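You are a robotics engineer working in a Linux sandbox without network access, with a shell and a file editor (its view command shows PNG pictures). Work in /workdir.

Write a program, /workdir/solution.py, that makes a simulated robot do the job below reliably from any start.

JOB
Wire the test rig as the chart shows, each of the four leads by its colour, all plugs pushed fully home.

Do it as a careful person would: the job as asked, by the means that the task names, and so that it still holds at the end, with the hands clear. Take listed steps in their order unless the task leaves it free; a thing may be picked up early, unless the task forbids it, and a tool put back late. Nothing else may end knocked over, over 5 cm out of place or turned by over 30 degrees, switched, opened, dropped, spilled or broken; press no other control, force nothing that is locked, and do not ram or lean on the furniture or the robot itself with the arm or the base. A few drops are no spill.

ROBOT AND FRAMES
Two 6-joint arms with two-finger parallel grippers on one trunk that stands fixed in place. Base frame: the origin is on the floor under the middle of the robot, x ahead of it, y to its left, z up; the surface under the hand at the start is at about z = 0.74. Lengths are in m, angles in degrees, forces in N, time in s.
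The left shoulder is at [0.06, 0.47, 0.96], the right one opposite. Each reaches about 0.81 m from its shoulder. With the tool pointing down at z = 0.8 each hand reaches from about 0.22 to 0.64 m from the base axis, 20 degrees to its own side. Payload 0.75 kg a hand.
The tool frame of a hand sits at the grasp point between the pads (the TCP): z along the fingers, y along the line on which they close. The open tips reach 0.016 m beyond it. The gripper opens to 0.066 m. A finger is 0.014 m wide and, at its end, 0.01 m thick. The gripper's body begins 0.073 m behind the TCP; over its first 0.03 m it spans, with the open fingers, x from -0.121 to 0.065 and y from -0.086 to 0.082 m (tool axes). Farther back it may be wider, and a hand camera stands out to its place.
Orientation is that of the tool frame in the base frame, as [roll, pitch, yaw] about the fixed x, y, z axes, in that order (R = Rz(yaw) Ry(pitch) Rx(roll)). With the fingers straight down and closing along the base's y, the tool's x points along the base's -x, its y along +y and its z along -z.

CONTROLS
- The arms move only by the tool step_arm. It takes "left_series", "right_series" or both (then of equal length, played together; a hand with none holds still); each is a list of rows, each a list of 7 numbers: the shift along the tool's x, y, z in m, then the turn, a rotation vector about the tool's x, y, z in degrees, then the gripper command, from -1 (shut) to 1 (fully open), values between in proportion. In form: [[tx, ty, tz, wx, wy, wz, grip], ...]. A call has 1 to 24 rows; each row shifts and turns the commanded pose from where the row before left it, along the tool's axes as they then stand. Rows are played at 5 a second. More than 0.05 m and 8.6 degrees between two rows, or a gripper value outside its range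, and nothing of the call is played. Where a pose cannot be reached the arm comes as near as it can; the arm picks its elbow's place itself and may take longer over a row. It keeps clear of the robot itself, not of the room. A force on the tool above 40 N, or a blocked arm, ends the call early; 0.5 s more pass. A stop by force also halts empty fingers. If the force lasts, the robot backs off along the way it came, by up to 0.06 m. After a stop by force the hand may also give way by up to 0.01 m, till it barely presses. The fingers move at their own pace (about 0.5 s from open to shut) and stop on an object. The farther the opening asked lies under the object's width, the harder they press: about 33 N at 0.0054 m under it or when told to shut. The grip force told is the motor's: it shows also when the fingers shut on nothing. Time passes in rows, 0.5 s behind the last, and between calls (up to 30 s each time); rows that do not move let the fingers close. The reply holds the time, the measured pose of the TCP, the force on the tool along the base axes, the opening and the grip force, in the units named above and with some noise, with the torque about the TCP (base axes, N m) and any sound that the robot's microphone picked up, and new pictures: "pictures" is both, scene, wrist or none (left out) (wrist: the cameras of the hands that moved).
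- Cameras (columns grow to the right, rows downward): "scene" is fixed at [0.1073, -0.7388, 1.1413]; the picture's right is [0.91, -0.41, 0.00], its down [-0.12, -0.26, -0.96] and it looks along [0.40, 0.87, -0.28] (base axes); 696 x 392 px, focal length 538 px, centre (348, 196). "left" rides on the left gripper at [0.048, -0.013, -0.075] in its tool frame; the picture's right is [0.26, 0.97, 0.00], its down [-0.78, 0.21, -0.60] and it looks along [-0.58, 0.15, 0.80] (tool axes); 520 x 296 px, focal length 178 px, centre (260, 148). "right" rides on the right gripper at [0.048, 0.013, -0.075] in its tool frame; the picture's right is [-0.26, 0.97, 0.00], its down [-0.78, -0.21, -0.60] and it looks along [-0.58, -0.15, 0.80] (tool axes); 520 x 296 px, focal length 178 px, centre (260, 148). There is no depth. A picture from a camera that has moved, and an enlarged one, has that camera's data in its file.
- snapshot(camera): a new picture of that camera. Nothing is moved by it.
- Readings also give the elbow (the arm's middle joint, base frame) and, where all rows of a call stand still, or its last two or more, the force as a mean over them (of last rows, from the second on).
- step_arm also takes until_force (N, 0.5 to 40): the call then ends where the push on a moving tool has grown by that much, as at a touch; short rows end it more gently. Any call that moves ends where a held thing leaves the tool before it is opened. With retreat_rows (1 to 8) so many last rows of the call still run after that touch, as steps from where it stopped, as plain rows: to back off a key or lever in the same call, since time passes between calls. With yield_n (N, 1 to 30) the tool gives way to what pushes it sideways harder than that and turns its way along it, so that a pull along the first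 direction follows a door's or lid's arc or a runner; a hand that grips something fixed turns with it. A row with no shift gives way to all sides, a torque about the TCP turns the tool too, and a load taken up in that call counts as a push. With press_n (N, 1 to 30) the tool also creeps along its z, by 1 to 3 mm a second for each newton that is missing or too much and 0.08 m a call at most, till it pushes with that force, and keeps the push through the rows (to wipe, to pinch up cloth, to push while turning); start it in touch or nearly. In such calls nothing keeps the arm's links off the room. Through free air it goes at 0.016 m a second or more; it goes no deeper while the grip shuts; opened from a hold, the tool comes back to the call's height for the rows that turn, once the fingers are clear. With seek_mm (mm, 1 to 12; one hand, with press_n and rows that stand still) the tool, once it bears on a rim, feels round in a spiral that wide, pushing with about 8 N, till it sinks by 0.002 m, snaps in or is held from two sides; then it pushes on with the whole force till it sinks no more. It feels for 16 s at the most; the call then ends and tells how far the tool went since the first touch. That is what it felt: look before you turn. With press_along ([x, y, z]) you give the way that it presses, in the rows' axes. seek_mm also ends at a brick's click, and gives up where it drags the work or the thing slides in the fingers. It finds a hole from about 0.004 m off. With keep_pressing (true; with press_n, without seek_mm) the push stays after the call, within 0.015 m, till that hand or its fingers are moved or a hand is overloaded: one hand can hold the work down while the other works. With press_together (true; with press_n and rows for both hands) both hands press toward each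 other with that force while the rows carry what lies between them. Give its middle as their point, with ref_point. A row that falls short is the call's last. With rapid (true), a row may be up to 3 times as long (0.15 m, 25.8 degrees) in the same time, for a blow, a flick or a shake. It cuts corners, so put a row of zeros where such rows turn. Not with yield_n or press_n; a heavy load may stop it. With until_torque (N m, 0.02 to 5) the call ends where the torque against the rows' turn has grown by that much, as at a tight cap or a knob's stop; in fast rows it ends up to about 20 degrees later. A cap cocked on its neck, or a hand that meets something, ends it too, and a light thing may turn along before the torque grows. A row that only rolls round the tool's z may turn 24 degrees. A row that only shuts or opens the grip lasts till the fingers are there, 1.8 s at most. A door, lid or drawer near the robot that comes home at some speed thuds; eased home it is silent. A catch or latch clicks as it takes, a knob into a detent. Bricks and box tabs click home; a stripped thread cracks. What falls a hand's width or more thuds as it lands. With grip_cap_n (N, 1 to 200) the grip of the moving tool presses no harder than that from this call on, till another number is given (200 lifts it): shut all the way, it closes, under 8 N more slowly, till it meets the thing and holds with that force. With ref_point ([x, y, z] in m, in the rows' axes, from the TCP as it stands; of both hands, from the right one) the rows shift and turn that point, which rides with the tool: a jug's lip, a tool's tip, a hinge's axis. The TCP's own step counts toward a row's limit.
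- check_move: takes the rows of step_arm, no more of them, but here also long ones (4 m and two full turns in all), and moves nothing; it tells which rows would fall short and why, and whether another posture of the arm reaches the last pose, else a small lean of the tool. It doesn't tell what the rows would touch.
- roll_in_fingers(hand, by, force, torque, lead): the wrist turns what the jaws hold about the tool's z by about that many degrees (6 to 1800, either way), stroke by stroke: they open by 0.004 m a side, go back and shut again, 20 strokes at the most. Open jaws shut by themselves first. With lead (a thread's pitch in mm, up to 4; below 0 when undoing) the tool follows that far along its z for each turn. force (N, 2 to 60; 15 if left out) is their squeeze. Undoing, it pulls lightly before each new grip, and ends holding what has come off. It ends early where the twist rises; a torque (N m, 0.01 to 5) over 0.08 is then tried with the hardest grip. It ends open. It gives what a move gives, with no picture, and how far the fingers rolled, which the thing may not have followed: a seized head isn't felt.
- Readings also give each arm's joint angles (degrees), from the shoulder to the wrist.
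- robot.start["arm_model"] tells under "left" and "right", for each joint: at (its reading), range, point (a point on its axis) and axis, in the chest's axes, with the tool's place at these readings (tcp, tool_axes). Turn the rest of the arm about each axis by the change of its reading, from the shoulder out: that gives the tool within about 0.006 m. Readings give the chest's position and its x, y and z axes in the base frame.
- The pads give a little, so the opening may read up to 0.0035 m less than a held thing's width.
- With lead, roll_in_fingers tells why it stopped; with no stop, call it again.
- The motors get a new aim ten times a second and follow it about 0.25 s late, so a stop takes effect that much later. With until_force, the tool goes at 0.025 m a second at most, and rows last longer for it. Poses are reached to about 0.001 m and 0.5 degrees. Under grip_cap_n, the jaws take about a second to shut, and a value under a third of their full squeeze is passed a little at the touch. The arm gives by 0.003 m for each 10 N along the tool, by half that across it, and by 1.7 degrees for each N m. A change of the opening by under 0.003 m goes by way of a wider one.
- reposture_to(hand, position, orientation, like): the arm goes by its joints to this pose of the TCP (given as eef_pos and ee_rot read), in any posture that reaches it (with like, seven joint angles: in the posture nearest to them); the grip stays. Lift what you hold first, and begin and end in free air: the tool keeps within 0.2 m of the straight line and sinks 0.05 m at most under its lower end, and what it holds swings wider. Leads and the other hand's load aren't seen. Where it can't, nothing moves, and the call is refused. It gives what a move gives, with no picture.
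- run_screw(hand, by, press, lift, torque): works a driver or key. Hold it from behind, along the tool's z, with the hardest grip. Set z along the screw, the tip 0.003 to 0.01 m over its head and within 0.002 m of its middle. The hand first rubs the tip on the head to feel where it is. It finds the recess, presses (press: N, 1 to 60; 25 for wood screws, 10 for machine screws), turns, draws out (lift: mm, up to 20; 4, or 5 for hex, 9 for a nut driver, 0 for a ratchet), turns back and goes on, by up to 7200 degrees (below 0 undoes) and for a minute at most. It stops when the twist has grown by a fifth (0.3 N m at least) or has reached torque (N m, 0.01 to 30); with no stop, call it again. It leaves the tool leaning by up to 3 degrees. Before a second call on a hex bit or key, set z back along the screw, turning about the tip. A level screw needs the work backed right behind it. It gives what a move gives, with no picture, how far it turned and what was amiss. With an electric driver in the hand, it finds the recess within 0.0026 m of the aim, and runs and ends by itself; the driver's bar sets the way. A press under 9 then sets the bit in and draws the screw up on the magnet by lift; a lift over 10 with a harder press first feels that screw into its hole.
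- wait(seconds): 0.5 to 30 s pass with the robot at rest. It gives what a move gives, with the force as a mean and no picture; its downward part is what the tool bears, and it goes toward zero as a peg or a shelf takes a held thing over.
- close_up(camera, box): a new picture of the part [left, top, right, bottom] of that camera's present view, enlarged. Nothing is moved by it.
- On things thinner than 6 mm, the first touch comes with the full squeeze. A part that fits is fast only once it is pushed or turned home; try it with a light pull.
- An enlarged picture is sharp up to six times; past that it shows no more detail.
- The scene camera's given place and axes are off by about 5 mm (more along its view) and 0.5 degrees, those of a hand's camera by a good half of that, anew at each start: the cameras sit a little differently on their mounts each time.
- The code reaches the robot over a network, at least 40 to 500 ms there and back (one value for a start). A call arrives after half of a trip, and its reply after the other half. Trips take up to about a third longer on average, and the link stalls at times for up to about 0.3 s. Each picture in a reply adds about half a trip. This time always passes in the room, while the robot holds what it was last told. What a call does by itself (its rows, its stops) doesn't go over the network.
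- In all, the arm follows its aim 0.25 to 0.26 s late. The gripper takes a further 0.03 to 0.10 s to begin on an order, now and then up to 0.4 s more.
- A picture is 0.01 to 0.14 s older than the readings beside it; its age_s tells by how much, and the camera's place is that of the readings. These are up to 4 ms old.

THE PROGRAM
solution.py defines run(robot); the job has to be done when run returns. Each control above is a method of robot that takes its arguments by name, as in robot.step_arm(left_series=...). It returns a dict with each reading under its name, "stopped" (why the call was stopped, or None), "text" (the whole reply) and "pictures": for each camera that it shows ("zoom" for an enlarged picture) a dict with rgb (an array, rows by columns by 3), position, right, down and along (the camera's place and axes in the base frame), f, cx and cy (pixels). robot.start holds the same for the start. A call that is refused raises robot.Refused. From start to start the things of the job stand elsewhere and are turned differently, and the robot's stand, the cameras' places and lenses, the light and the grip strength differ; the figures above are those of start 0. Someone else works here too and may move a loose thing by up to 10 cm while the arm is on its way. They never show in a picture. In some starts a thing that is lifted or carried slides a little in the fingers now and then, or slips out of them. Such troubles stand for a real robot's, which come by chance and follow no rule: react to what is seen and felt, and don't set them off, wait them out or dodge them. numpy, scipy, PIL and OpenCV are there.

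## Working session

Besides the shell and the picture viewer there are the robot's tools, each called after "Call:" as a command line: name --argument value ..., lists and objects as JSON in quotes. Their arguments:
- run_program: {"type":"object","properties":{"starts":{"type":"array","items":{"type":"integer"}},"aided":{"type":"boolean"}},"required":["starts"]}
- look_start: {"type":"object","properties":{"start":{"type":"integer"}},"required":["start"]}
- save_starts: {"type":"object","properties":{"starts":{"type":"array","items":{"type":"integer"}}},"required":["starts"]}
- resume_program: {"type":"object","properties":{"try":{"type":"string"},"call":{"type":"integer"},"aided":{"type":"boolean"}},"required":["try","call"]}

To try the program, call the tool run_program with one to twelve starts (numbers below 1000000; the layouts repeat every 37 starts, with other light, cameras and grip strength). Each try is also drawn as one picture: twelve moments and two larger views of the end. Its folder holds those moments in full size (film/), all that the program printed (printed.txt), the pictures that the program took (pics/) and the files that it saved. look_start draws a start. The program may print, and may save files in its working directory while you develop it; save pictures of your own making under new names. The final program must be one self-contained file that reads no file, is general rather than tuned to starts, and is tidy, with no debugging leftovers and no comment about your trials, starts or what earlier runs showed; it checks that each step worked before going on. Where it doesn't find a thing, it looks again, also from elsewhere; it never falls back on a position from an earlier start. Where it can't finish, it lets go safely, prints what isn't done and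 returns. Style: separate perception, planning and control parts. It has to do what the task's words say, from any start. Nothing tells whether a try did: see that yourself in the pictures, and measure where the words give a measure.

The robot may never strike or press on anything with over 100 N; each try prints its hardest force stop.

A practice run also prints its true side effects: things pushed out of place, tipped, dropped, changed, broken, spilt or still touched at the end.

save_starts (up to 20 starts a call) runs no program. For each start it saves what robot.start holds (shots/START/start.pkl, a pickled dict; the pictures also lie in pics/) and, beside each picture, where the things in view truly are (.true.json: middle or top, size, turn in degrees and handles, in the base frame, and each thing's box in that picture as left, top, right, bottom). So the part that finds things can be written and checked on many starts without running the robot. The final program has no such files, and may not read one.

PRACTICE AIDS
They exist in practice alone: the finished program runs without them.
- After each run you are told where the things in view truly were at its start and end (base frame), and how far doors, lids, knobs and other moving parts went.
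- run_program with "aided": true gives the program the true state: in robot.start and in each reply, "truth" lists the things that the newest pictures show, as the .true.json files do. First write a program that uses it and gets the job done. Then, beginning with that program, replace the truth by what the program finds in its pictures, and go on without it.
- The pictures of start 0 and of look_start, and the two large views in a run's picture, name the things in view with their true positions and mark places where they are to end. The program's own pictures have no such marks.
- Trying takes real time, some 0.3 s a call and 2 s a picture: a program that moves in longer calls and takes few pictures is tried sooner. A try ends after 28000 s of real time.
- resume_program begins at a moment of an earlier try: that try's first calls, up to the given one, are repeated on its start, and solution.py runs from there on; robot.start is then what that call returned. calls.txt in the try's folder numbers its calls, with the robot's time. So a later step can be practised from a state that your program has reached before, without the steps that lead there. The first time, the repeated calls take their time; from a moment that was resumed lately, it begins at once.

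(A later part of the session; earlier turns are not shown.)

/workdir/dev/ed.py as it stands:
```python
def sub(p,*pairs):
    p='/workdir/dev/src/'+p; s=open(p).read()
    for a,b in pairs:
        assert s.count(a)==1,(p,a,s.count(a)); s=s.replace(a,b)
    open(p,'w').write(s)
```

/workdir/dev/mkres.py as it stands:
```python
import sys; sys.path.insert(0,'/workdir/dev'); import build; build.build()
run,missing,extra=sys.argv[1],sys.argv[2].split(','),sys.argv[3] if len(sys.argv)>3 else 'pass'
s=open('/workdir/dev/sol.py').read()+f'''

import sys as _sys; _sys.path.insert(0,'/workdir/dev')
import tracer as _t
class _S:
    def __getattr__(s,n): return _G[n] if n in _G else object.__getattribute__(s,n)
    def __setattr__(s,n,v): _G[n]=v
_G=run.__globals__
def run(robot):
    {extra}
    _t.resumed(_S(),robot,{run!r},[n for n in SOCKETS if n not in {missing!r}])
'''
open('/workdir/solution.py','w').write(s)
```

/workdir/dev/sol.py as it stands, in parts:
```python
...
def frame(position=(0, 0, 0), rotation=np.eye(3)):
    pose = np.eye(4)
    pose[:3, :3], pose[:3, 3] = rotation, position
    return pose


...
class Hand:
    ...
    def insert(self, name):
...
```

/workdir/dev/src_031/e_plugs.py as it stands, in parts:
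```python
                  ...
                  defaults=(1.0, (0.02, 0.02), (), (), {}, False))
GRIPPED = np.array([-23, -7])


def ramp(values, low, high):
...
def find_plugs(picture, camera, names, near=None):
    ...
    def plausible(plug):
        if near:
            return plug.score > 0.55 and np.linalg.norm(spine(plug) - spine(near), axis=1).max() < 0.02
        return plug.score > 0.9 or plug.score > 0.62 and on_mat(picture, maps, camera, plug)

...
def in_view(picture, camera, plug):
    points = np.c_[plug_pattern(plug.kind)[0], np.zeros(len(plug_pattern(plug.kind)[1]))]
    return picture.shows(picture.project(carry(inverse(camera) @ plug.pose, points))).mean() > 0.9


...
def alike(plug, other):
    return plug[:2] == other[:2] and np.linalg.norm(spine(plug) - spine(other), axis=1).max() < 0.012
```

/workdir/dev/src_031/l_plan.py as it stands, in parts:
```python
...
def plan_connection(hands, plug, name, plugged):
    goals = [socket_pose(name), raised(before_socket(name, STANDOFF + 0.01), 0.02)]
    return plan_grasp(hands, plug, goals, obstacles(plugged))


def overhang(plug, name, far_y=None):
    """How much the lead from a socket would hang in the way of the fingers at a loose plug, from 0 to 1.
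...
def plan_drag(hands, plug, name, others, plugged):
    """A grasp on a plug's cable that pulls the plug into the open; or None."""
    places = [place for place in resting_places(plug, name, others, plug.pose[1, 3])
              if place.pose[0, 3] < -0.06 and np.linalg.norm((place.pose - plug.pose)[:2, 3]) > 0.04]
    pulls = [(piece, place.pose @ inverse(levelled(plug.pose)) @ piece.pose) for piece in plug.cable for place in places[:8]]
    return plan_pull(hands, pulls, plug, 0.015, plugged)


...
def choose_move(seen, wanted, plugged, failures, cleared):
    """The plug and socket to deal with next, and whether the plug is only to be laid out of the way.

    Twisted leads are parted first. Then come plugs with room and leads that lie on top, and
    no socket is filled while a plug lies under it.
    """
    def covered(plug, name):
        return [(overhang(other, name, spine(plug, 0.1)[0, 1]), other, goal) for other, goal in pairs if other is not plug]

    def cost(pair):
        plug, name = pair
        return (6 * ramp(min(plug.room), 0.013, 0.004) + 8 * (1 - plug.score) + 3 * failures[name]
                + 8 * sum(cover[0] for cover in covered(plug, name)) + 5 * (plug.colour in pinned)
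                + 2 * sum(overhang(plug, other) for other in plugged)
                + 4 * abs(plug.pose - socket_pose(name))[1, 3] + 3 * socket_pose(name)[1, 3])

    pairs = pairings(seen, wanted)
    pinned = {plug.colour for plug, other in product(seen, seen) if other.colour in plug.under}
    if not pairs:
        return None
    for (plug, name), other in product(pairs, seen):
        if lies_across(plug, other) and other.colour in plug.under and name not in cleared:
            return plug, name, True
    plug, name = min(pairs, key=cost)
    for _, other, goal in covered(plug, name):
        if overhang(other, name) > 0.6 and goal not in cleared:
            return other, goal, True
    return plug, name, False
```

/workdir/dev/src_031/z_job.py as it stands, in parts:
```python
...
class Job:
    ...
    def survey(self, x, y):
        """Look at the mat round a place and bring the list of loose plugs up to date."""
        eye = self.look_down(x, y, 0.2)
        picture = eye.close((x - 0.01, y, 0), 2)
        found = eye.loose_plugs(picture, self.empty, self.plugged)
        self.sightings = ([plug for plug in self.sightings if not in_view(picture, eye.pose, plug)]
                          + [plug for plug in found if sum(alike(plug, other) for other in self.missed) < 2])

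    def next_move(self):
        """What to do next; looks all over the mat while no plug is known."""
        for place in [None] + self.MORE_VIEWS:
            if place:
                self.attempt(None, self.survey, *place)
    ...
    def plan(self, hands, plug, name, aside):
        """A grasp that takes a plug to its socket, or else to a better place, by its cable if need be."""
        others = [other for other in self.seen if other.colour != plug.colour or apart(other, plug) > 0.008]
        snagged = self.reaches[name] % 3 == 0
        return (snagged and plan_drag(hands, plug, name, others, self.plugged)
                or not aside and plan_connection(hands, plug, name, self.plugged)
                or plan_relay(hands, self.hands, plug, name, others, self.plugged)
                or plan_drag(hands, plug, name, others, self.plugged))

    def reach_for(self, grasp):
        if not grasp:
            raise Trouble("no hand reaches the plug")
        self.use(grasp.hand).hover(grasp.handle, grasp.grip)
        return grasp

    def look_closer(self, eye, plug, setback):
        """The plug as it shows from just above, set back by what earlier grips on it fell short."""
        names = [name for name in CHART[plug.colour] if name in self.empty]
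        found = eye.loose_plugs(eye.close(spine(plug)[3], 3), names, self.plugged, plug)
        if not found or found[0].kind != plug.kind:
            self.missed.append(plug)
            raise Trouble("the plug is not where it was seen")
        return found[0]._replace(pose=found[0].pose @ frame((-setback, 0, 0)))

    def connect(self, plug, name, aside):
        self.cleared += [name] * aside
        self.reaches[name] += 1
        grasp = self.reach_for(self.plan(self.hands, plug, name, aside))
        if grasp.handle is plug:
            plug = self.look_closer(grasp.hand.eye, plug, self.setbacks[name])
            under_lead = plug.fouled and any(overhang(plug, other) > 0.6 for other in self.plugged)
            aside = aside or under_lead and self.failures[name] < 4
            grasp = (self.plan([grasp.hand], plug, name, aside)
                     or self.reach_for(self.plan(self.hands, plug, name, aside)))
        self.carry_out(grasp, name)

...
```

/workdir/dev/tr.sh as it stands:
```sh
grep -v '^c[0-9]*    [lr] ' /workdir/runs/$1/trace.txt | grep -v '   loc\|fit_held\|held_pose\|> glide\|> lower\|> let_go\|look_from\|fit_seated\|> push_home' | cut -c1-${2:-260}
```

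```bash
cd /workdir; sh dev/tr.sh 032_start135 220 | head -150
```

```text
c0 mount left True [ 50.  -13.2 -76.3]
c0 mount right True [ 44.9  13.6 -76.3]
c5 = loose_plugs -> [rb(-73.1,66.5,4.6 y3 p0.1 r-0) s0.99 room20/18, bb(-69.5,-26.0,4.5 y4 p0.3 r0) s0.97 room3/20, bb(-73.8,38.6,4.6 y4 p0.3 r0) s0.93 room19/20, rb(-67.4,1.6,4.6 y2 p0.2 r0) s0.89 room3/16]
c9 = loose_plugs -> [bb(-73.4,40.1,4.6 y4 p0.1 r0) s1.00 room20/20, bb(-69.5,-24.6,4.6 y3 p0.1 r-0) s0.99 room20/20, wn(-84.4,-162.6,3.3 y-8 p0.1 r0) s0.98 room20/20, rb(-68.6,4.5,4.7 y3 p0.1 r0) s0.98 room20/20, ww(-76.
c13 = loose_plugs -> [on(-17.5,-290.3,3.3 y20 p0.1 r0) s0.99 room20/20, ow(-39.0,-230.7,3.9 y20 p0.3 r0) s0.99 room20/20, wn(-86.3,-161.0,3.2 y-6 p0.0 r-0) s0.98 room20/20, ww(-78.4,-96.8,4.0 y-7 p0.0 r0) s0.97 room20/20
c13 = choose_move -> [on(-17.5,-290.3,3.3 y20 p0.1 r0) s0.99 room20/20, PHONE PORT, False]
c13 = plan -> grasp right lean20 back19 ease11
c16 = loose_plugs -> [on(-16.9,-289.5,3.0 y20 p0.6 r0) s1.00 room20/20]
c16 = look_closer -> on(-16.9,-289.5,3.0 y20 p0.6 r0) s1.00 room20/20
c16 = plan -> grasp right lean20 back19 ease11
c16 > pick right on(-16.9,-289.5,3.0 y20 p0.6 r0) s1.00 room20/20 (-19.0,0.0,14.1 y180 p20.0 r180) [., ., ., .]
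c16 = plan_entry -> [0.0000, [0.0200, 0.0200]]
c31 > insert right PHONE PORT
c49 = in_line -> True
c52 = push_home -> True
c57 = loose_plugs -> [ow(-38.6,-230.5,3.9 y9 p0.3 r-0) s0.99 room20/20, wn(-85.7,-160.0,3.3 y-6 p0.0 r-0) s0.99 room20/20, ww(-77.7,-96.6,4.0 y-7 p0.0 r-0) s0.95 room20/20]
c57 = choose_move -> [bb(-73.4,40.1,4.6 y4 p0.1 r0) s1.00 room20/20, BOOT JIG -, False]
c57 = plan -> grasp left lean25 back19 ease11
c61 = loose_plugs -> [bb(-73.0,39.9,4.8 y4 p0.1 r-2) s1.00 room20/20]
c61 = look_closer -> bb(-73.0,39.9,4.8 y4 p0.1 r-2) s1.00 room20/20
c61 = plan -> grasp left lean25 back19 ease12
c61 > pick left bb(-73.0,39.9,4.8 y4 p0.1 r-2) s1.00 room20/20 (-19.0,0.0,12.8 y180 p25.0 r180) [., ., ., ., .]
c61 = plan_entry -> [0.0000, [0.0200, 0.0200]]
c69 > insert left BOOT JIG -
c87 = in_line -> True
c91 = push_home -> True
c97 = loose_plugs -> [rb(-68.8,3.8,4.6 y2 p0.1 r0) s0.98 room20/10 under-black46, bb(-68.0,-28.3,4.6 y-30 p0.1 r0) s0.98 room15/20, rb(-73.5,68.2,4.6 y3 p0.1 r0) s0.97 room20/20 under-black110, ww(-76.9,-98.6,3.9 y-8 p0.
c97 = choose_move -> [wn(-84.6,-163.2,3.3 y-9 p0.0 r-0) s0.96 room20/20, METER IN, False]
c97 = plan -> grasp right lean25 back19 ease11
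c101 = loose_plugs -> [wn(-86.3,-161.2,3.4 y-7 p0.2 r0) s1.00 room20/20, ww(-84.4,-163.4,4.0 y-8 p0.0 r-0) s0.60 room20/20]
c101 = look_closer -> wn(-86.3,-161.2,3.4 y-7 p0.2 r0) s1.00 room20/20
c101 = plan -> grasp right lean25 back19 ease12
c101 > pick right wn(-86.3,-161.2,3.4 y-7 p0.2 r0) s1.00 room20/20 (-19.0,0.0,14.1 y180 p25.0 r180) [., ., ., ., ., .]
c101 = plan_entry -> [0.0000, [0.0200, 0.0200]]
c115 > insert right METER IN
c135 = in_line -> True
c138 = push_home -> True
c144 = loose_plugs -> [bb(-68.2,-28.2,4.6 y-31 p0.1 r0) s1.00 room15/20, ww(-77.2,-97.1,3.9 y-8 p0.1 r0) s0.99 room20/20, ow(-38.4,-230.9,3.9 y10 p0.2 r0) s0.98 room20/20, rb(-73.9,68.2,4.6 y2 p0.0 r-0) s0.96 room20/20, 
c144 = choose_move -> [ow(-38.4,-230.9,3.9 y10 p0.2 r0) s0.98 room20/20, METER OUT, False]
c144 = plan -> grasp right lean25 back19 ease12
c147 = loose_plugs -> [ow(-38.0,-230.3,3.4 y10 p0.5 r-1) s1.00 room20/20]
c147 = look_closer -> ow(-38.0,-230.3,3.4 y10 p0.5 r-1) s1.00 room20/20
c147 = plan -> grasp right lean25 back19 ease12
c147 > pick right ow(-38.0,-230.3,3.4 y10 p0.5 r-1) s1.00 room20/20 (-19.0,0.0,13.4 y180 p25.0 r180) [., ., ., ., ., ., .]
c147 = plan_entry -> [0.0000, [0.0200, 0.0200]]
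c162 > insert right METER OUT
c179 = in_line -> True
c182 = push_home -> True
c188 = loose_plugs -> [ww(-76.8,-96.1,4.0 y-8 p0.0 r-0) s0.95 room20/20]
c188 = choose_move -> [rb(-73.9,68.2,4.6 y2 p0.0 r-0) s0.96 room20/20, BOOT JIG +, False]
c188 = plan -> grasp left lean20 back19 ease10
c192 = loose_plugs -> [rb(-73.1,68.3,4.8 y4 p0.1 r-2) s1.00 room20/20]
c192 = look_closer -> rb(-73.1,68.3,4.8 y4 p0.1 r-2) s1.00 room20/20
c192 = plan -> grasp left lean20 back19 ease11
c192 > pick left rb(-73.1,68.3,4.8 y4 p0.1 r-2) s1.00 room20/20 (-19.0,0.0,12.8 y180 p20.0 r180) [., ., ., ., ., ., ., .]
c192 = plan_entry -> [0.0000, [0.0200, 0.0200]]
c201 > insert left BOOT JIG +
c216 = in_line -> True
c220 = push_home -> True
c227 = loose_plugs -> [bb(-72.9,-28.3,4.6 y-52 p0.1 r-0) s0.98 room2/20, ww(-77.0,-99.1,4.0 y-10 p-0.0 r0) s0.95 room20/20, rb(-70.3,-8.9,4.6 y-31 p0.1 r0) s0.79 room20/3 under-black36]
c227 = choose_move -> [bb(-72.9,-28.3,4.6 y-52 p0.1 r-0) s0.98 room2/20, DC SUPPLY -, True]
c227 = plan_relay -> grasp left lean15 back19 ease11 bb(-72.9,-28.3,4.6 y-52 p0.1 r-0) s0.98 room2/20 to (-70.0,84.0,4.7 y0 p-0.0 r0)
c227 = plan -> grasp left lean15 back19 ease11 bb(-72.9,-28.3,4.6 y-52 p0.1 r-0) s0.98 room2/20 to (-70.0,84.0,4.7 y0 p-0.0 r0)
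c230 = loose_plugs -> [bb(-72.4,-29.4,4.6 y-50 p0.2 r-1) s0.83 room2/20]
c230 = look_closer -> bb(-72.4,-29.4,4.6 y-50 p0.2 r-1) s0.83 room2/20
c230 = plan_relay -> grasp left lean15 back19 ease11 bb(-72.4,-29.4,4.6 y-50 p0.2 r-1) s0.83 room2/20 to (-70.0,84.0,4.7 y0 p-0.0 r0)
c230 = plan -> grasp left lean15 back19 ease11 bb(-72.4,-29.4,4.6 y-50 p0.2 r-1) s0.83 room2/20 to (-70.0,84.0,4.7 y0 p-0.0 r0)
c230 > pick left bb(-72.4,-29.4,4.6 y-50 p0.2 r-1) s0.83 room2/20 (-19.0,0.0,12.6 y180 p15.0 r180) [., ., ., ., ., ., ., ., .]
c230 = plan_entry -> [0.0180, [0.0130, 0.0200]]
c240 > slide left (-73.6,-29.2,20.4 y130 p15.0 r180) [-11.7  13.7  -0. ]
c247 > lay_down left (-70.0,84.0,4.7 y0 p-0.0 r0)
c262 = loose_plugs -> [bb(-69.2,65.6,4.6 y-18 p0.1 r-0) s1.00 room20/20, ww(-77.1,-98.2,3.9 y-8 p0.1 r0) s0.98 room20/20, rb(-69.5,-8.2,4.6 y-43 p0.1 r-0) s0.98 room20/20]
c262 = choose_move -> [ww(-77.1,-98.2,3.9 y-8 p0.1 r0) s0.98 room20/20, DC SUPPLY USB, False]
c262 = plan -> grasp left lean25 back19 ease12
c266 = loose_plugs -> [ww(-76.9,-97.2,4.2 y-7 p-0.1 r-0) s0.96 room20/20]
c266 = look_closer -> ww(-76.9,-97.2,4.2 y-7 p-0.1 r-0) s0.96 room20/20
c266 = plan -> grasp left lean25 back19 ease12
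c266 > pick left ww(-76.9,-97.2,4.2 y-7 p-0.1 r-0) s0.96 room20/20 (-19.0,0.0,13.4 y180 p25.0 r180) [., ., ., ., ., ., ., ., .]
c266 = plan_entry -> [0.0000, [0.0200, 0.0200]]
c280 > insert left DC SUPPLY USB
c304 = in_line -> True
c307 = push_home -> True
c313 = loose_plugs -> [bb(-68.9,65.7,4.6 y-18 p0.0 r-0) s1.00 room20/20, rb(-69.4,-8.0,4.5 y-43 p0.1 r-1) s0.99 room20/20]
c313 = choose_move -> [rb(-69.4,-8.0,4.5 y-43 p0.1 r-1) s0.99 room20/20, DC SUPPLY +, False]
c313 = plan -> grasp left lean15 back19 ease11
c316 = loose_plugs -> [rb(-69.4,-9.5,4.8 y-44 p0.0 r-2) s1.00 room20/20]
c316 = look_closer -> rb(-69.4,-9.5,4.8 y-44 p0.0 r-2) s1.00 room20/20
c316 = plan -> grasp left lean15 back19 ease11
c316 > pick left rb(-69.4,-9.5,4.8 y-44 p0.0 r-2) s1.00 room20/20 (-19.0,0.0,12.6 y180 p15.0 r180) [., ., ., ., ., ., ., ., ., .]
c316 = plan_entry -> [0.0000, [0.0200, 0.0200]]
c328 > insert left DC SUPPLY +
c344 = in_line -> True
c348 = push_home -> True
c355 = loose_plugs -> [bb(-40.7,43.0,4.6 y-19 p0.1 r-0) s0.88 room0/20]
c355 = choose_move -> [bb(-40.7,43.0,4.6 y-19 p0.1 r-0) s0.88 room0/20, DC SUPPLY -, False]
c355 = plan -> grasp left lean20 back19 ease11
c359 = loose_plugs -> [bb(-44.6,47.9,4.7 y-11 p0.0 r0) s0.56 room20/0 FOULED]
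c359 = look_closer -> bb(-44.6,47.9,4.7 y-11 p0.0 r0) s0.56 room20/0 FOULED
c359 = plan_relay -> grasp left lean15 back19 ease11 bb(-44.6,47.9,4.7 y-11 p0.0 r0) s0.56 room20/0 FOULED to (-70.0,4.0,4.7 y0 p-0.0 r0)
c359 = plan -> grasp left lean15 back19 ease11 bb(-44.6,47.9,4.7 y-11 p0.0 r0) s0.56 room20/0 FOULED to (-70.0,4.0,4.7 y0 p-0.0 r0)
c359 > pick left bb(-44.6,47.9,4.7 y-11 p0.0 r0) s0.56 room20/0 FOULED (-19.0,0.0,12.6 y180 p15.0 r180) [., ., ., ., ., ., ., ., ., ., .]
c359 = plan_entry -> [0.0000, [0.0200, 0.0000]]
c369 > unhook left [., ., ., ., ., ., ., ., ., ., .]
c370 > lay_down left (-70.0,4.0,4.7 y0 p-0.0 r0)
c383 = loose_plugs -> []
c383 = choose_move -> None
c386 = loose_plugs -> []
c386 = choose_move -> None
c390 = loose_plugs -> [bb(-61.5,-1.7,4.5 y-21 p0.2 r-0) s0.97 room20/4]
c390 = choose_move -> [bb(-61.5,-1.7,4.5 y-21 p0.2 r-0) s0.97 room20/4, DC SUPPLY -, False]
c390 = plan -> grasp left lean20 back19 ease11
c393 = loose_plugs -> []
c393 !! look_closer the plug is not where it was seen
c398 = loose_plugs -> [bb(-61.1,-0.5,4.6 y-18 p0.0 r0) s0.62 room0/20 FOULED]
c398 = choose_move -> [bb(-61.1,-0.5,4.6 y-18 p0.0 r0) s0.62 room0/20 FOULED, DC SUPPLY -, False]
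c398 = plan -> grasp left lean25 back19 ease11
c401 = loose_plugs -> []
c401 !! look_closer the plug is not where it was seen
c405 = loose_plugs -> []
c405 = choose_move -> None
c408 = loose_plugs -> []
c408 = choose_move -> None
c412 = loose_plugs -> [bb(-61.5,-1.7,4.5 y-21 p0.2 r-0) s0.98 room20/4]
c412 = choose_move -> None
c416 = loose_plugs -> []
c416 = choose_move -> None
c420 = loose_plugs -> [bb(-60.7,-0.4,4.5 y-21 p0.1 r-0) s1.00 room6/20 under-red61]
c420 = choose_move -> None
c424 = loose_plugs -> []
c424 = choose_move -> None
c427 = loose_plugs -> []
c427 = choose_move -> None
c432 = loose_plugs -> []
c432 = choose_move -> None
c436 = loose_plugs -> []
c436 = choose_move -> None
c440 = loose_plugs -> []
c440 = choose_move -> None
c444 = loose_plugs -> [bb(-60.8,-0.3,4.5 y-21 p0.2 r-0) s1.00 room7/20 under-red61]
c444 = choose_move -> None
c448 = loose_plugs -> []
c448 = choose_move -> None
c451 = loose_plugs -> []
c451 = choose_move -> None
c451 > inspect .
c456 = gaps -> {'BOOT JIG +': 0.6, 'BOOT JIG -': 0.3}
c460 = gaps -> {'DC SUPPLY +': 0.3, 'DC SUPPLY -': None, 'DC SUPPLY USB': 0.4}
c465 = gaps -> {'METER IN': -0.2, 'METER OUT': -0.2}
c469 = gaps -> {'PHONE PORT': 0.1}
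c469 > tug . DC SUPPLY -
```

View /workdir/runs/032_start135/film.png

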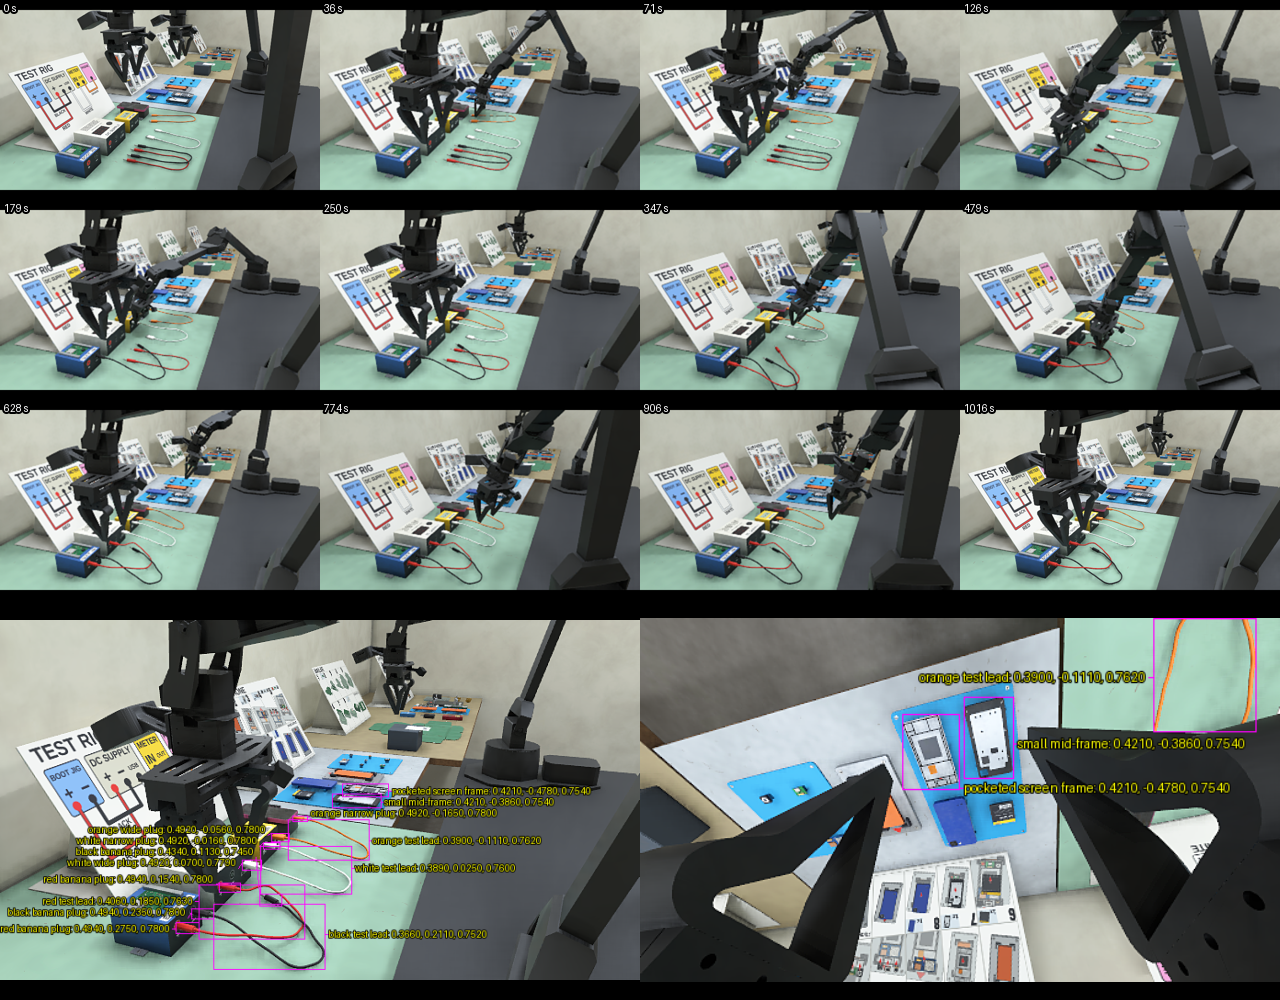

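```bash
cd /workdir; ls runs/032_start135/ov | sed -n 1,400p | awk -F'[_.]' '{print}' | grep -E '(35[5-9]|38[0-9]|39[0-9]|40[0-5]|47[0-9])' | head -30; cat dev/ov.py | head -30; sh dev/tr.sh 032_start135 200 | sed -n 150,175p
```

```text
0355_078find.jpg
0357_079fit_rig.jpg
0358_080fit_rig.jpg
0359_081find.jpg
0381_082fit_rig.jpg
0382_083fit_rig.jpg
0383_084find.jpg
0385_085fit_rig.jpg
0385_086fit_rig.jpg
0386_087find.jpg
0388_088fit_rig.jpg
0389_089fit_rig.jpg
0390_090find.jpg
0392_091fit_rig.jpg
0393_092find.jpg
0396_093fit_rig.jpg
0397_094fit_rig.jpg
0398_095find.jpg
0400_096fit_rig.jpg
0401_097find.jpg
0403_098fit_rig.jpg
0404_099fit_rig.jpg
0405_100find.jpg
0472_149fit_rig.jpg
0473_150fit_rig.jpg
0474_151trace.jpg
0476_152fit_rig.jpg
0476_153fit_rig.jpg
0477_154find.jpg
0479_155fit_rig.jpg
"""ov.py RUNGLOB first last [tag] [cols]"""
import sys,glob,cv2; sys.path.insert(0,'/workdir/dev'); from grid import grid
d=glob.glob(f'/workdir/runs/{sys.argv[1]}')[0]; a,b=int(sys.argv[2]),int(sys.argv[3]); tag=sys.argv[4] if len(sys.argv)>4 else ''
fs=[f for f in sorted(glob.glob(d+'/ov/*.jpg')) if a<=int(f.split('/')[-1][:4])<=b and any(t in f.split('/')[-1] for t in tag.split(','))]
print(len(fs)); grid([cv2.resize(cv2.imread(f),(520,296)) for f in fs[:24]],int(sys.argv[5]) if len(sys.argv)>5 else 4,'/workdir/view/g.png')
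c469 > tug . DC SUPPLY -
c474 = plan_tug -> None
c474 !! tug no hand reaches the plug
c474 = choose_move -> None
c477 = loose_plugs -> []
c477 = choose_move -> None
c481 = loose_plugs -> [bb(-61.4,-1.8,4.5 y-21 p0.3 r-0) s0.97 room20/4]
c481 = choose_move -> None
c485 = loose_plugs -> []
c485 = choose_move -> None
c489 = loose_plugs -> [bb(-60.7,-0.3,4.5 y-21 p0.1 r-0) s1.00 room5/20 under-red61]
c489 = choose_move -> None
c494 = loose_plugs -> []
c494 = choose_move -> None
c498 = loose_plugs -> []
c498 = choose_move -> None
c503 = loose_plugs -> []
c503 = choose_move -> None
c507 = loose_plugs -> []
c507 = choose_move -> None
c511 = loose_plugs -> []
c511 = choose_move -> None
c515 = loose_plugs -> [bb(-60.9,-0.4,4.5 y-21 p0.2 r-0) s1.00 room6/20 under-red61]
c515 = choose_move -> None
c519 = loose_plugs -> []
c519 = choose_move -> None
```

```bash
cd /workdir; python dev/ov.py 032_start135 355 401 find 3
```

```text
8
```

View /workdir/view/g.png

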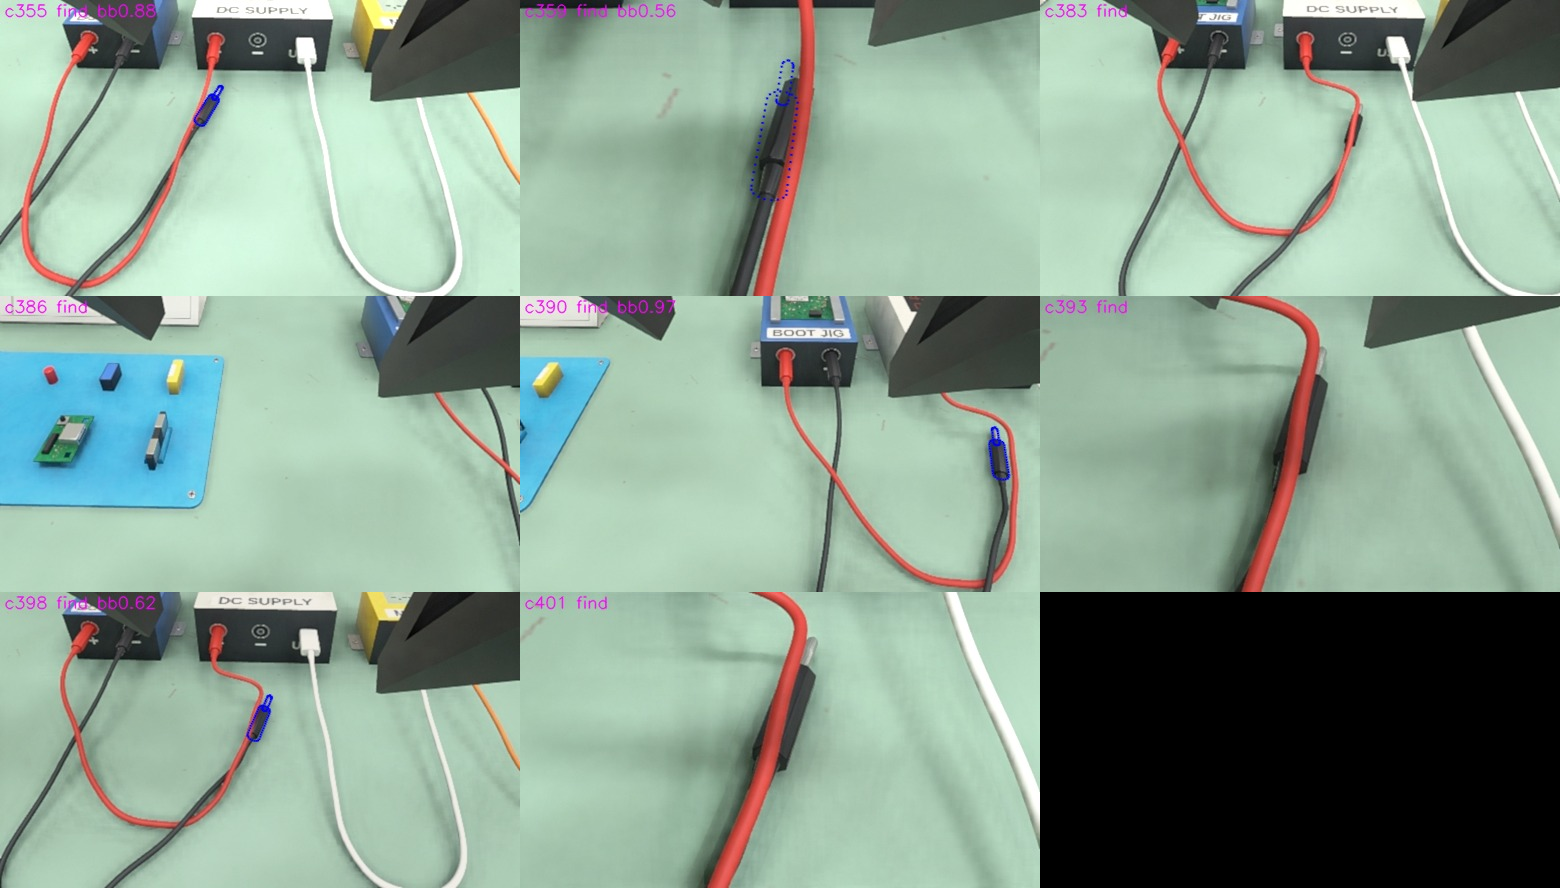

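```bash
cd /workdir; grep -l '> drag' runs/0{2[2-9],3[0-9]}_*/trace.txt; for f in $(grep -l '> drag' runs/0{2[2-9],3[0-9]}_*/trace.txt); do r=$(basename $(dirname $f)); echo == $r; sh dev/tr.sh $r 190 | grep -B7 -A1 '> drag' | grep 'plan ->\|> drag\|loose_plugs\|choose'; done | head -70
```

```text
runs/023_start7/trace.txt
runs/024_start1/trace.txt
runs/024_start15/trace.txt
runs/025_start27/trace.txt
runs/029_start38/trace.txt
runs/029_start39/trace.txt
runs/029_start52/trace.txt
runs/029_start72/trace.txt
runs/030_start126/trace.txt
runs/030_start83/trace.txt
runs/031_start89/trace.txt
runs/032_start172/trace.txt
== 023_start7
c7 = loose_plugs -> [wn(-26.8,-125.1,3.3 y42 p0.1 r-0) s0.82 room20/20, ww(-29.3,-123.6,3.8 y44 p0.2 r1) s0.77 room20/20]
c10 = loose_plugs -> [ww(-27.9,-122.1,4.0 y40 p-0.0 r0) s0.96 room20/17 under-orange, wn(-9.0,-177.7,3.3 y42 p0.0 r-0) s0.84 room20/20 under-orange, wn(-24.3,-120.7,3.4 y39 p0.0 r-0) s0.65 r
c10 = choose_move -> [ww(-27.9,-122.1,4.0 y40 p-0.0 r0) s0.96 room20/17 under-orange, DC SUPPLY USB, False]
c10 = plan -> grasp right lean35 back19 ease-2 wc(-50.4,-140.6,2.2 y40 p-0.0 r0) s1.00 room20/7 to (-99.1,-82.1,2.2 y0 p-0.0 r0)
c28 > drag right (-99.1,-82.1,2.2 y0 p-0.0 r0)
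c38 = loose_plugs -> [ww(-78.7,-56.8,4.0 y42 p0.0 r0) s0.91 room20/20, wn(-9.9,-177.8,3.2 y40 p-0.0 r0) s0.72 room5/20 under-orange, wn(-80.1,-54.6,3.3 y48 p0.0 r-0) s0.68 room20/2]
c79 = loose_plugs -> [wn(-9.8,-177.3,3.4 y38 p-0.0 r0) s0.69 room16/20 under-orange]
c79 = choose_move -> [wn(-9.8,-177.3,3.4 y38 p-0.0 r0) s0.69 room16/20 under-orange, METER IN, False]
c79 = plan -> grasp right lean25 back19 ease9 wc(-39.2,-200.2,2.2 y36 p-0.0 r0) s1.00 room20/20 to (-107.3,-127.5,2.2 y-2 p-0.0 r0)
c94 > drag right (-107.3,-127.5,2.2 y-2 p-0.0 r0)
c103 = loose_plugs -> [wn(-46.7,-113.6,3.3 y18 p0.0 r0) s0.96 room20/20 under-orange]
== 024_start1
c336 = loose_plugs -> [ww(-23.5,-8.9,4.1 y-21 p-0.1 r0) s0.88 room7/20 under-black]
c336 = choose_move -> [ww(-23.5,-8.9,4.1 y-21 p-0.1 r0) s0.88 room7/20 under-black, DC SUPPLY USB, False]
c336 = plan -> grasp right lean-5 back19 ease6 wc(-166.0,-21.4,2.2 y37 p-0.0 r0) s1.00 room20/20 to (-198.7,-101.3,2.1 y58 p-0.0 r0)
c351 > drag right (-198.7,-101.3,2.1 y58 p-0.0 r0)
c363 = loose_plugs -> [ww(-125.0,8.5,4.0 y53 p0.0 r-0) s0.81 room20/20]
== 024_start15
c290 = loose_plugs -> [wn(-61.2,-153.6,3.2 y19 p0.0 r0) s1.00 room20/2 under-orange, ow(-52.9,-177.6,3.9 y-10 p0.1 r0) s0.97 room3/20 under-white]
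c290 = choose_move -> [wn(-61.2,-153.6,3.2 y19 p0.0 r0) s1.00 room20/2 under-orange, METER IN, False]
c290 = plan -> grasp right lean25 back19 ease12 wc(-159.6,-164.4,2.2 y-37 p-0.0 r0) s1.00 room20/20 to (-166.8,-92.6,2.3 y-56 p-0.0 r0)
c304 > drag right (-166.8,-92.6,2.3 y-56 p-0.0 r0)
c314 = loose_plugs -> [ow(-77.3,-158.9,4.0 y-44 p0.2 r-0) s1.00 room4/20 under-white, wn(-69.8,-132.6,3.3 y-10 p0.0 r-0) s0.89 room20/1 under-orange]
== 025_start27
c352 = loose_plugs -> []
c357 = loose_plugs -> [bb(-15.7,117.0,4.6 y13 p0.2 r-0) s0.93 room20/20]
c357 = choose_move -> [bb(-15.7,117.0,4.6 y13 p0.2 r-0) s0.93 room20/20, BOOT JIG -, False]
c357 = plan -> grasp left lean15 back19 ease10 bc(-55.7,107.8,2.2 y17 p-0.0 r0) s1.00 room20/20 to (-111.0,127.2,2.2 y4 p-0.0 r0)
c373 > drag left (-111.0,127.2,2.2 y4 p-0.0 r0)
c385 = loose_plugs -> [bb(-70.2,138.5,4.5 y23 p0.2 r-0) s1.00 room20/20]
== 029_start38
c299 = loose_plugs -> [ww(-22.4,-9.5,4.0 y-21 p-0.0 r0) s0.84 room7/20 under-black]
c299 = choose_move -> [ww(-22.4,-9.5,4.0 y-21 p-0.0 r0) s0.84 room7/20 under-black, DC SUPPLY USB, False]
c299 = plan -> grasp right lean-5 back19 ease6 wc(-164.9,-21.7,2.2 y37 p-0.0 r0) s1.00 room20/20 to (-198.8,-101.6,2.2 y58 p-0.0 r0)
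c313 > drag right (-198.8,-101.6,2.2 y58 p-0.0 r0)
c325 = loose_plugs -> [ww(-130.7,4.9,4.0 y54 p0.1 r-0) s0.87 room20/20 FOULED]
== 029_start39
c313 = loose_plugs -> [rb(-90.1,-13.4,4.6 y-59 p0.0 r-0) s0.98 room20/4 under-black, bb(-113.6,-11.4,4.6 y-80 p0.1 r0) s0.80 room3/20 under-red FOULED, bb(-120.6,59.4,4.6 y91 p0.0 r0) s0.67 
c313 = choose_move -> [rb(-90.1,-13.4,4.6 y-59 p0.0 r-0) s0.98 room20/4 under-black, DC SUPPLY +, False]
c313 = plan -> grasp left lean5 back19 ease9 rc(-127.6,46.8,2.2 y-53 p-0.0 r0) s1.00 room18/20 to (-141.0,-84.7,2.2 y6 p-0.0 r0)
c328 > drag left (-141.0,-84.7,2.2 y6 p-0.0 r0)
== 029_start52
c311 = loose_plugs -> [wn(-58.6,-150.7,3.2 y18 p0.0 r0) s0.99 room20/2 under-orange, ow(-50.4,-174.6,3.9 y-10 p0.1 r0) s0.95 room3/20 under-white]
c311 = choose_move -> [wn(-58.6,-150.7,3.2 y18 p0.0 r0) s0.99 room20/2 under-orange, METER IN, False]
c311 = plan -> grasp right lean25 back19 ease12 wc(-157.5,-163.2,2.2 y-36 p-0.0 r0) s1.00 room20/20 to (-168.0,-91.7,2.3 y-54 p-0.0 r0)
c327 > drag right (-168.0,-91.7,2.3 y-54 p-0.0 r0)
c337 = loose_plugs -> [ow(-75.9,-156.7,4.0 y-41 p0.1 r-0) s0.99 room4/20 under-white, wn(-70.2,-129.9,3.3 y-7 p0.0 r-0) s0.90 room20/1 under-orange]
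c366 = loose_plugs -> [ow(-66.1,-156.0,4.0 y-30 p0.1 r-0) s0.98 room3/20 under-white, wn(-66.1,-128.7,3.3 y4 p0.0 r-0) s0.93 room20/2]
c366 = choose_move -> [ow(-66.1,-156.0,4.0 y-30 p0.1 r-0) s0.98 room3/20 under-white, METER OUT, True]
c366 = plan -> grasp right lean5 back19 ease9 oc(-153.0,-130.6,2.2 y32 p-0.0 r0) s1.00 room20/20 to (-157.9,-217.6,2.3 y62 p-0.0 r0)
c383 > drag right (-157.9,-217.6,2.3 y62 p-0.0 r0)
c395 = loose_plugs -> [ow(-72.3,-182.8,3.9 y-2 p0.1 r-0) s0.97 room4/20 under-white, wn(-85.5,-159.2,3.3 y32 p0.0 r0) s0.93 room20/2 under-orange]
c422 = loose_plugs -> [ow(-67.2,-187.8,4.0 y-6 p0.1 r-0) s0.97 room3/20 under-white, wn(-77.6,-162.9,3.3 y27 p-0.0 r1) s0.96 room20/2 under-orange]
c422 = choose_move -> [wn(-77.6,-162.9,3.3 y27 p-0.0 r1) s0.96 room20/2 under-orange, METER IN, False]
c422 = plan -> grasp right lean25 back19 ease12 wc(-149.7,-187.4,2.2 y-41 p-0.0 r0) s1.00 room20/20 to (-145.3,-111.6,2.2 y-68 p-0.0 r0)
c436 > drag right (-145.3,-111.6,2.2 y-68 p-0.0 r0)
c445 = loose_plugs -> [ow(-65.5,-160.7,4.0 y-28 p0.1 r-0) s0.99 room4/20 under-white, wn(-67.4,-133.0,3.3 y8 p0.0 r-0) s0.91 room20/2 under-orange]
c474 = loose_plugs -> [ow(-63.9,-160.2,3.9 y-25 p0.2 r-0) s0.99 room3/20 under-white, wn(-67.1,-133.3,3.3 y9 p0.0 r-0) s0.93 room20/2 under-orange]
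c474 = choose_move -> [ow(-63.9,-160.2,3.9 y-25 p0.2 r-0) s0.99 room3/20 under-white, METER OUT, False]
c474 = plan -> grasp right lean-5 back19 ease8 oc(-143.6,-138.3,2.2 y27 p-0.0 r0) s1.00 room18/20 to (-191.5,-193.5,2.3 y52 p-0.0 r0)
c490 > drag right (-191.5,-193.5,2.3 y52 p-0.0 r0)
c502 = loose_plugs -> [ow(-100.9,-179.4,3.9 y-4 p0.1 r-0) s0.96 room4/20 under-white, wn(-113.8,-155.5,3.3 y30 p0.0 r0) s0.93 room20/2]
c529 = loose_plugs -> [ow(-93.5,-179.2,4.0 y-5 p0.1 r0) s0.96 room3/20 under-white, wn(-105.3,-154.6,3.4 y29 p0.0 r0) s0.92 room20/2]
c529 = choose_move -> [wn(-105.3,-154.6,3.4 y29 p0.0 r0) s0.92 room20/2, METER IN, True]
c529 = plan -> grasp right lean5 back19 ease9 wc(-181.1,-176.2,2.2 y-53 p-0.0 r0) s1.00 room20/20 to (-146.9,-107.3,2.2 y-82 p-0.0 r0)
c542 > drag right (-146.9,-107.3,2.2 y-82 p-0.0 r0)
c551 = loose_plugs -> [ow(-65.4,-163.0,4.0 y-26 p0.0 r-0) s0.98 room4/20 under-white, wn(-67.6,-135.9,3.4 y8 p0.0 r-0) s0.92 room20/2 under-orange]
c579 = loose_plugs -> [ow(-61.5,-156.9,3.9 y-18 p0.1 r-0) s0.99 room3/20 under-white, wn(-67.6,-131.2,3.4 y13 p0.1 r-0) s0.93 room20/2 under-orange]
c579 = choose_move -> [ow(-61.5,-156.9,3.9 y-18 p0.1 r-0) s0.99 room3/20 under-white, METER OUT, False]
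```

```bash
cd /workdir; grep -H 'look_closer.*FOULED' runs/0{2[4-9],3[0-9]}_*/trace.txt | cut -c6-150
```

```text
025_start54/trace.txt:c15 = look_closer -> rb(-132.3,60.1,5.0 y-1 p-0.2 r-2) s1.00 room20/11 FOULED
025_start54/trace.txt:c272 = look_closer -> rb(-134.5,-13.8,5.0 y-61 p-0.3 r-2) s0.99 room20/10 FOULED
029_start38/trace.txt:c328 = look_closer -> ww(-130.4,6.1,4.0 y54 p-0.2 r-0) s1.00 room20/20 FOULED
029_start72/trace.txt:c261 = look_closer -> rb(-114.0,128.6,4.8 y-39 p-0.1 r-1) s0.89 room2/19 FOULED
030_start126/trace.txt:c457 = look_closer -> wn(-32.7,-157.3,3.3 y3 p0.2 r-0) s0.84 room2/20 FOULED
030_start98/trace.txt:c370 = look_closer -> bb(-36.9,44.9,4.4 y-18 p0.3 r-0) s0.78 room20/0 FOULED
031_start89/trace.txt:c65 = look_closer -> ow(-33.5,-145.0,3.9 y-2 p0.0 r0) s0.57 room0/20 FOULED
032_start135/trace.txt:c359 = look_closer -> bb(-44.6,47.9,4.7 y-11 p0.0 r0) s0.56 room20/0 FOULED
```

```bash
cd /workdir/dev; cat > /tmp/e1.py <<'EOF'
import sys; sys.path.insert(0,'/workdir/dev')
from ed import sub
sub('z_job.py',
('''        self.sightings = ([plug for plug in self.sightings if not in_view(picture, eye.pose, plug)]
                          + [plug for plug in found if sum(alike(plug, other) for other in self.missed) < 2])
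''','''        self.sightings = ([plug for plug in self.sightings if not in_view(picture, eye.pose, plug)]
                          + [plug for plug in found if plug.score > SURE or self.misses(plug) < 2])

    def misses(self, plug):
        """How often a plug that was seen here did not show from just above."""
        return sum(alike(plug, other) for other in self.missed)
'''),
('''        snagged = self.reaches[name] % 3 == 0
        return (snagged and plan_drag(hands, plug, name, others, self.plugged)
                or not aside and plan_connection(hands, plug, name, self.plugged)
''','''        covered = (plug.score > SURE and self.misses(plug)
                   or plug.fouled and any(overhang(plug, other) > 0.6 for other in self.plugged))
        snagged = self.reaches[name] % 3 == 0 or covered and self.failures[name] < 5
        return (snagged and plan_drag(hands, plug, name, others, self.plugged)
                or not aside and plan_connection(hands, plug, name, self.plugged)
'''),
('''        return found[0]._replace(pose=found[0].pose @ frame((-setback, 0, 0)))
''','''        return found[0]._replace(pose=found[0].pose @ frame((-setback, 0, 0)), cable=max(found[0].cable, plug.cable, key=len))
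'''),
('''            under_lead = plug.fouled and any(overhang(plug, other) > 0.6 for other in self.plugged)
            aside = aside or under_lead and self.failures[name] < 4
            grasp = (self.plan([grasp.hand], plug, name, aside)
                     or self.reach_for(self.plan(self.hands, plug, name, aside)))
''','''            grasp = self.plan([grasp.hand], plug, name, aside)
            if not grasp or grasp.handle is not plug:
                grasp = self.reach_for(self.plan(self.hands, plug, name, aside))
'''))
sub('e_plugs.py',
('GRIPPED = np.array([-23, -7])\n','GRIPPED = np.array([-23, -7])\nSURE = 0.9\n'),
('return plug.score > 0.9 or','return plug.score > SURE or'))
sub('l_plan.py',("if overhang(other, name) > 0.6 and goal not in cleared:","if overhang(other, name) > 0.6 and cleared.count(goal) < 2:"))
EOF
python /tmp/e1.py; cd /workdir; sed -n 345,356p runs/032_start135/calls.txt | cut -c1-150; python dev/mkres.py 032_start135 "DC SUPPLY -"; grep -n "def resumed" -A28 dev/tracer.py
```

```text
345 440.1 s step_arm
346 442.7 s step_arm
347 445.2 s step_arm
348 446.7 s step_arm
349 447.7 s step_arm
350 448.8 s step_arm
351 450.6 s step_arm
352 452.9 s step_arm
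353 453.9 s step_arm
354 454.3 s close_up
355 454.8 s close_up
356 457.8 s step_arm
80:def resumed(S,robot,run,plugged):
81-    old=kit.readlog(f'/workdir/runs/{run}')[0][2]; now=robot.start
82-    robot=kit.Log(robot); robot.start=old; install(S,robot); job=S.Job(robot); job.locate_rig(); job.locate_rig=lambda:None
83-    for h in job.hands: h.arm.take(now); h.arm.aim=h.arm.reading
84-    job.plugged=list(plugged); job.work(); job.use(None); print('home',job.home)
```

Call:
resume_program --try "032_start135" --call 352

```text
start 135: the program ran to its end; ended at 999 s after 436 calls; force stops 1, the hardest at 47 N; side effects: none; picture: runs/033_start135/film.png
truly, at the start (base frame, m): red test lead middle [0.314, 0.138, 0.743]; red banana plug middle [0.421, 0.177, 0.745], turned -86.0 degrees; red banana plug middle [0.425, 0.113, 0.745], turned -86.0 degrees; black test lead middle [0.313, 0.108, 0.743]; black banana plug middle [0.421, 0.149, 0.745], turned -86.0 degrees; black banana plug middle [0.425, 0.085, 0.745], turned -87.0 degrees; white test lead middle [0.305, -0.004, 0.742]; white wide plug middle [0.414, 0.014, 0.744], turned -97.0 degrees; white narrow plug middle [0.406, -0.049, 0.743], turned -97.0 degrees; orange test lead middle [0.365, -0.19, 0.742]; orange wide plug middle [0.454, -0.124, 0.744], turned -70.0 degrees; orange narrow plug middle [0.476, -0.184, 0.743], turned -70.0 degrees; black contact bar middle [0.435, 0.49, 0.751], turned -90.0 degrees; small mid-frame middle [0.421, -0.386, 0.754], turned -90.0 degrees; green charger board middle [0.435, 0.56, 0.755], turned -90.0 degrees; blue charge display middle [0.5, 0.55, 0.75], turned -90.0 degrees
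truly, at the end (base frame, m): red test lead middle [0.389, 0.213, 0.761]; red banana plug middle [0.494, 0.275, 0.78], turned -90.0 degrees; red banana plug middle [0.494, 0.154, 0.78], turned -90.0 degrees; black test lead middle [0.395, 0.151, 0.76]; black banana plug middle [0.494, 0.235, 0.78], turned -90.0 degrees; black banana plug middle [0.494, 0.114, 0.78], turned -90.0 degrees; white test lead middle [0.389, 0.031, 0.777]; white wide plug middle [0.492, 0.07, 0.779], turned -90.0 degrees; white narrow plug middle [0.492, -0.016, 0.78], turned -90.0 degrees; orange test lead middle [0.389, -0.111, 0.761]; orange wide plug middle [0.492, -0.056, 0.78], turned -90.0 degrees; orange narrow plug middle [0.492, -0.165, 0.779], turned -90.0 degrees; small mid-frame middle [0.421, -0.386, 0.754], turned -90.0 degrees; pocketed screen frame middle [0.421, -0.478, 0.754], turned -90.0 degrees; yellow-banded battery middle [0.567, -0.386, 0.753], turned -90.0 degrees; blue back cover middle [0.571, -0.478, 0.755], turned -90.0 degrees
DC SUPPLY -: the left arm was stopped: stopped in row 24 (left hand): the force on the tool changed by as much as was asked; the commanded pose now lies on the row's line, as far along as the tool got
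DC SUPPLY +: the plug is not in the fingers
DC SUPPLY USB: the plug is not in the fingers
DC SUPPLY USB: the plug is not where it was seen
home ['BOOT JIG +', 'BOOT JIG -', 'DC SUPPLY +', 'DC SUPPLY -', 'DC SUPPLY USB', 'METER IN', 'METER OUT', 'PHONE PORT']
```

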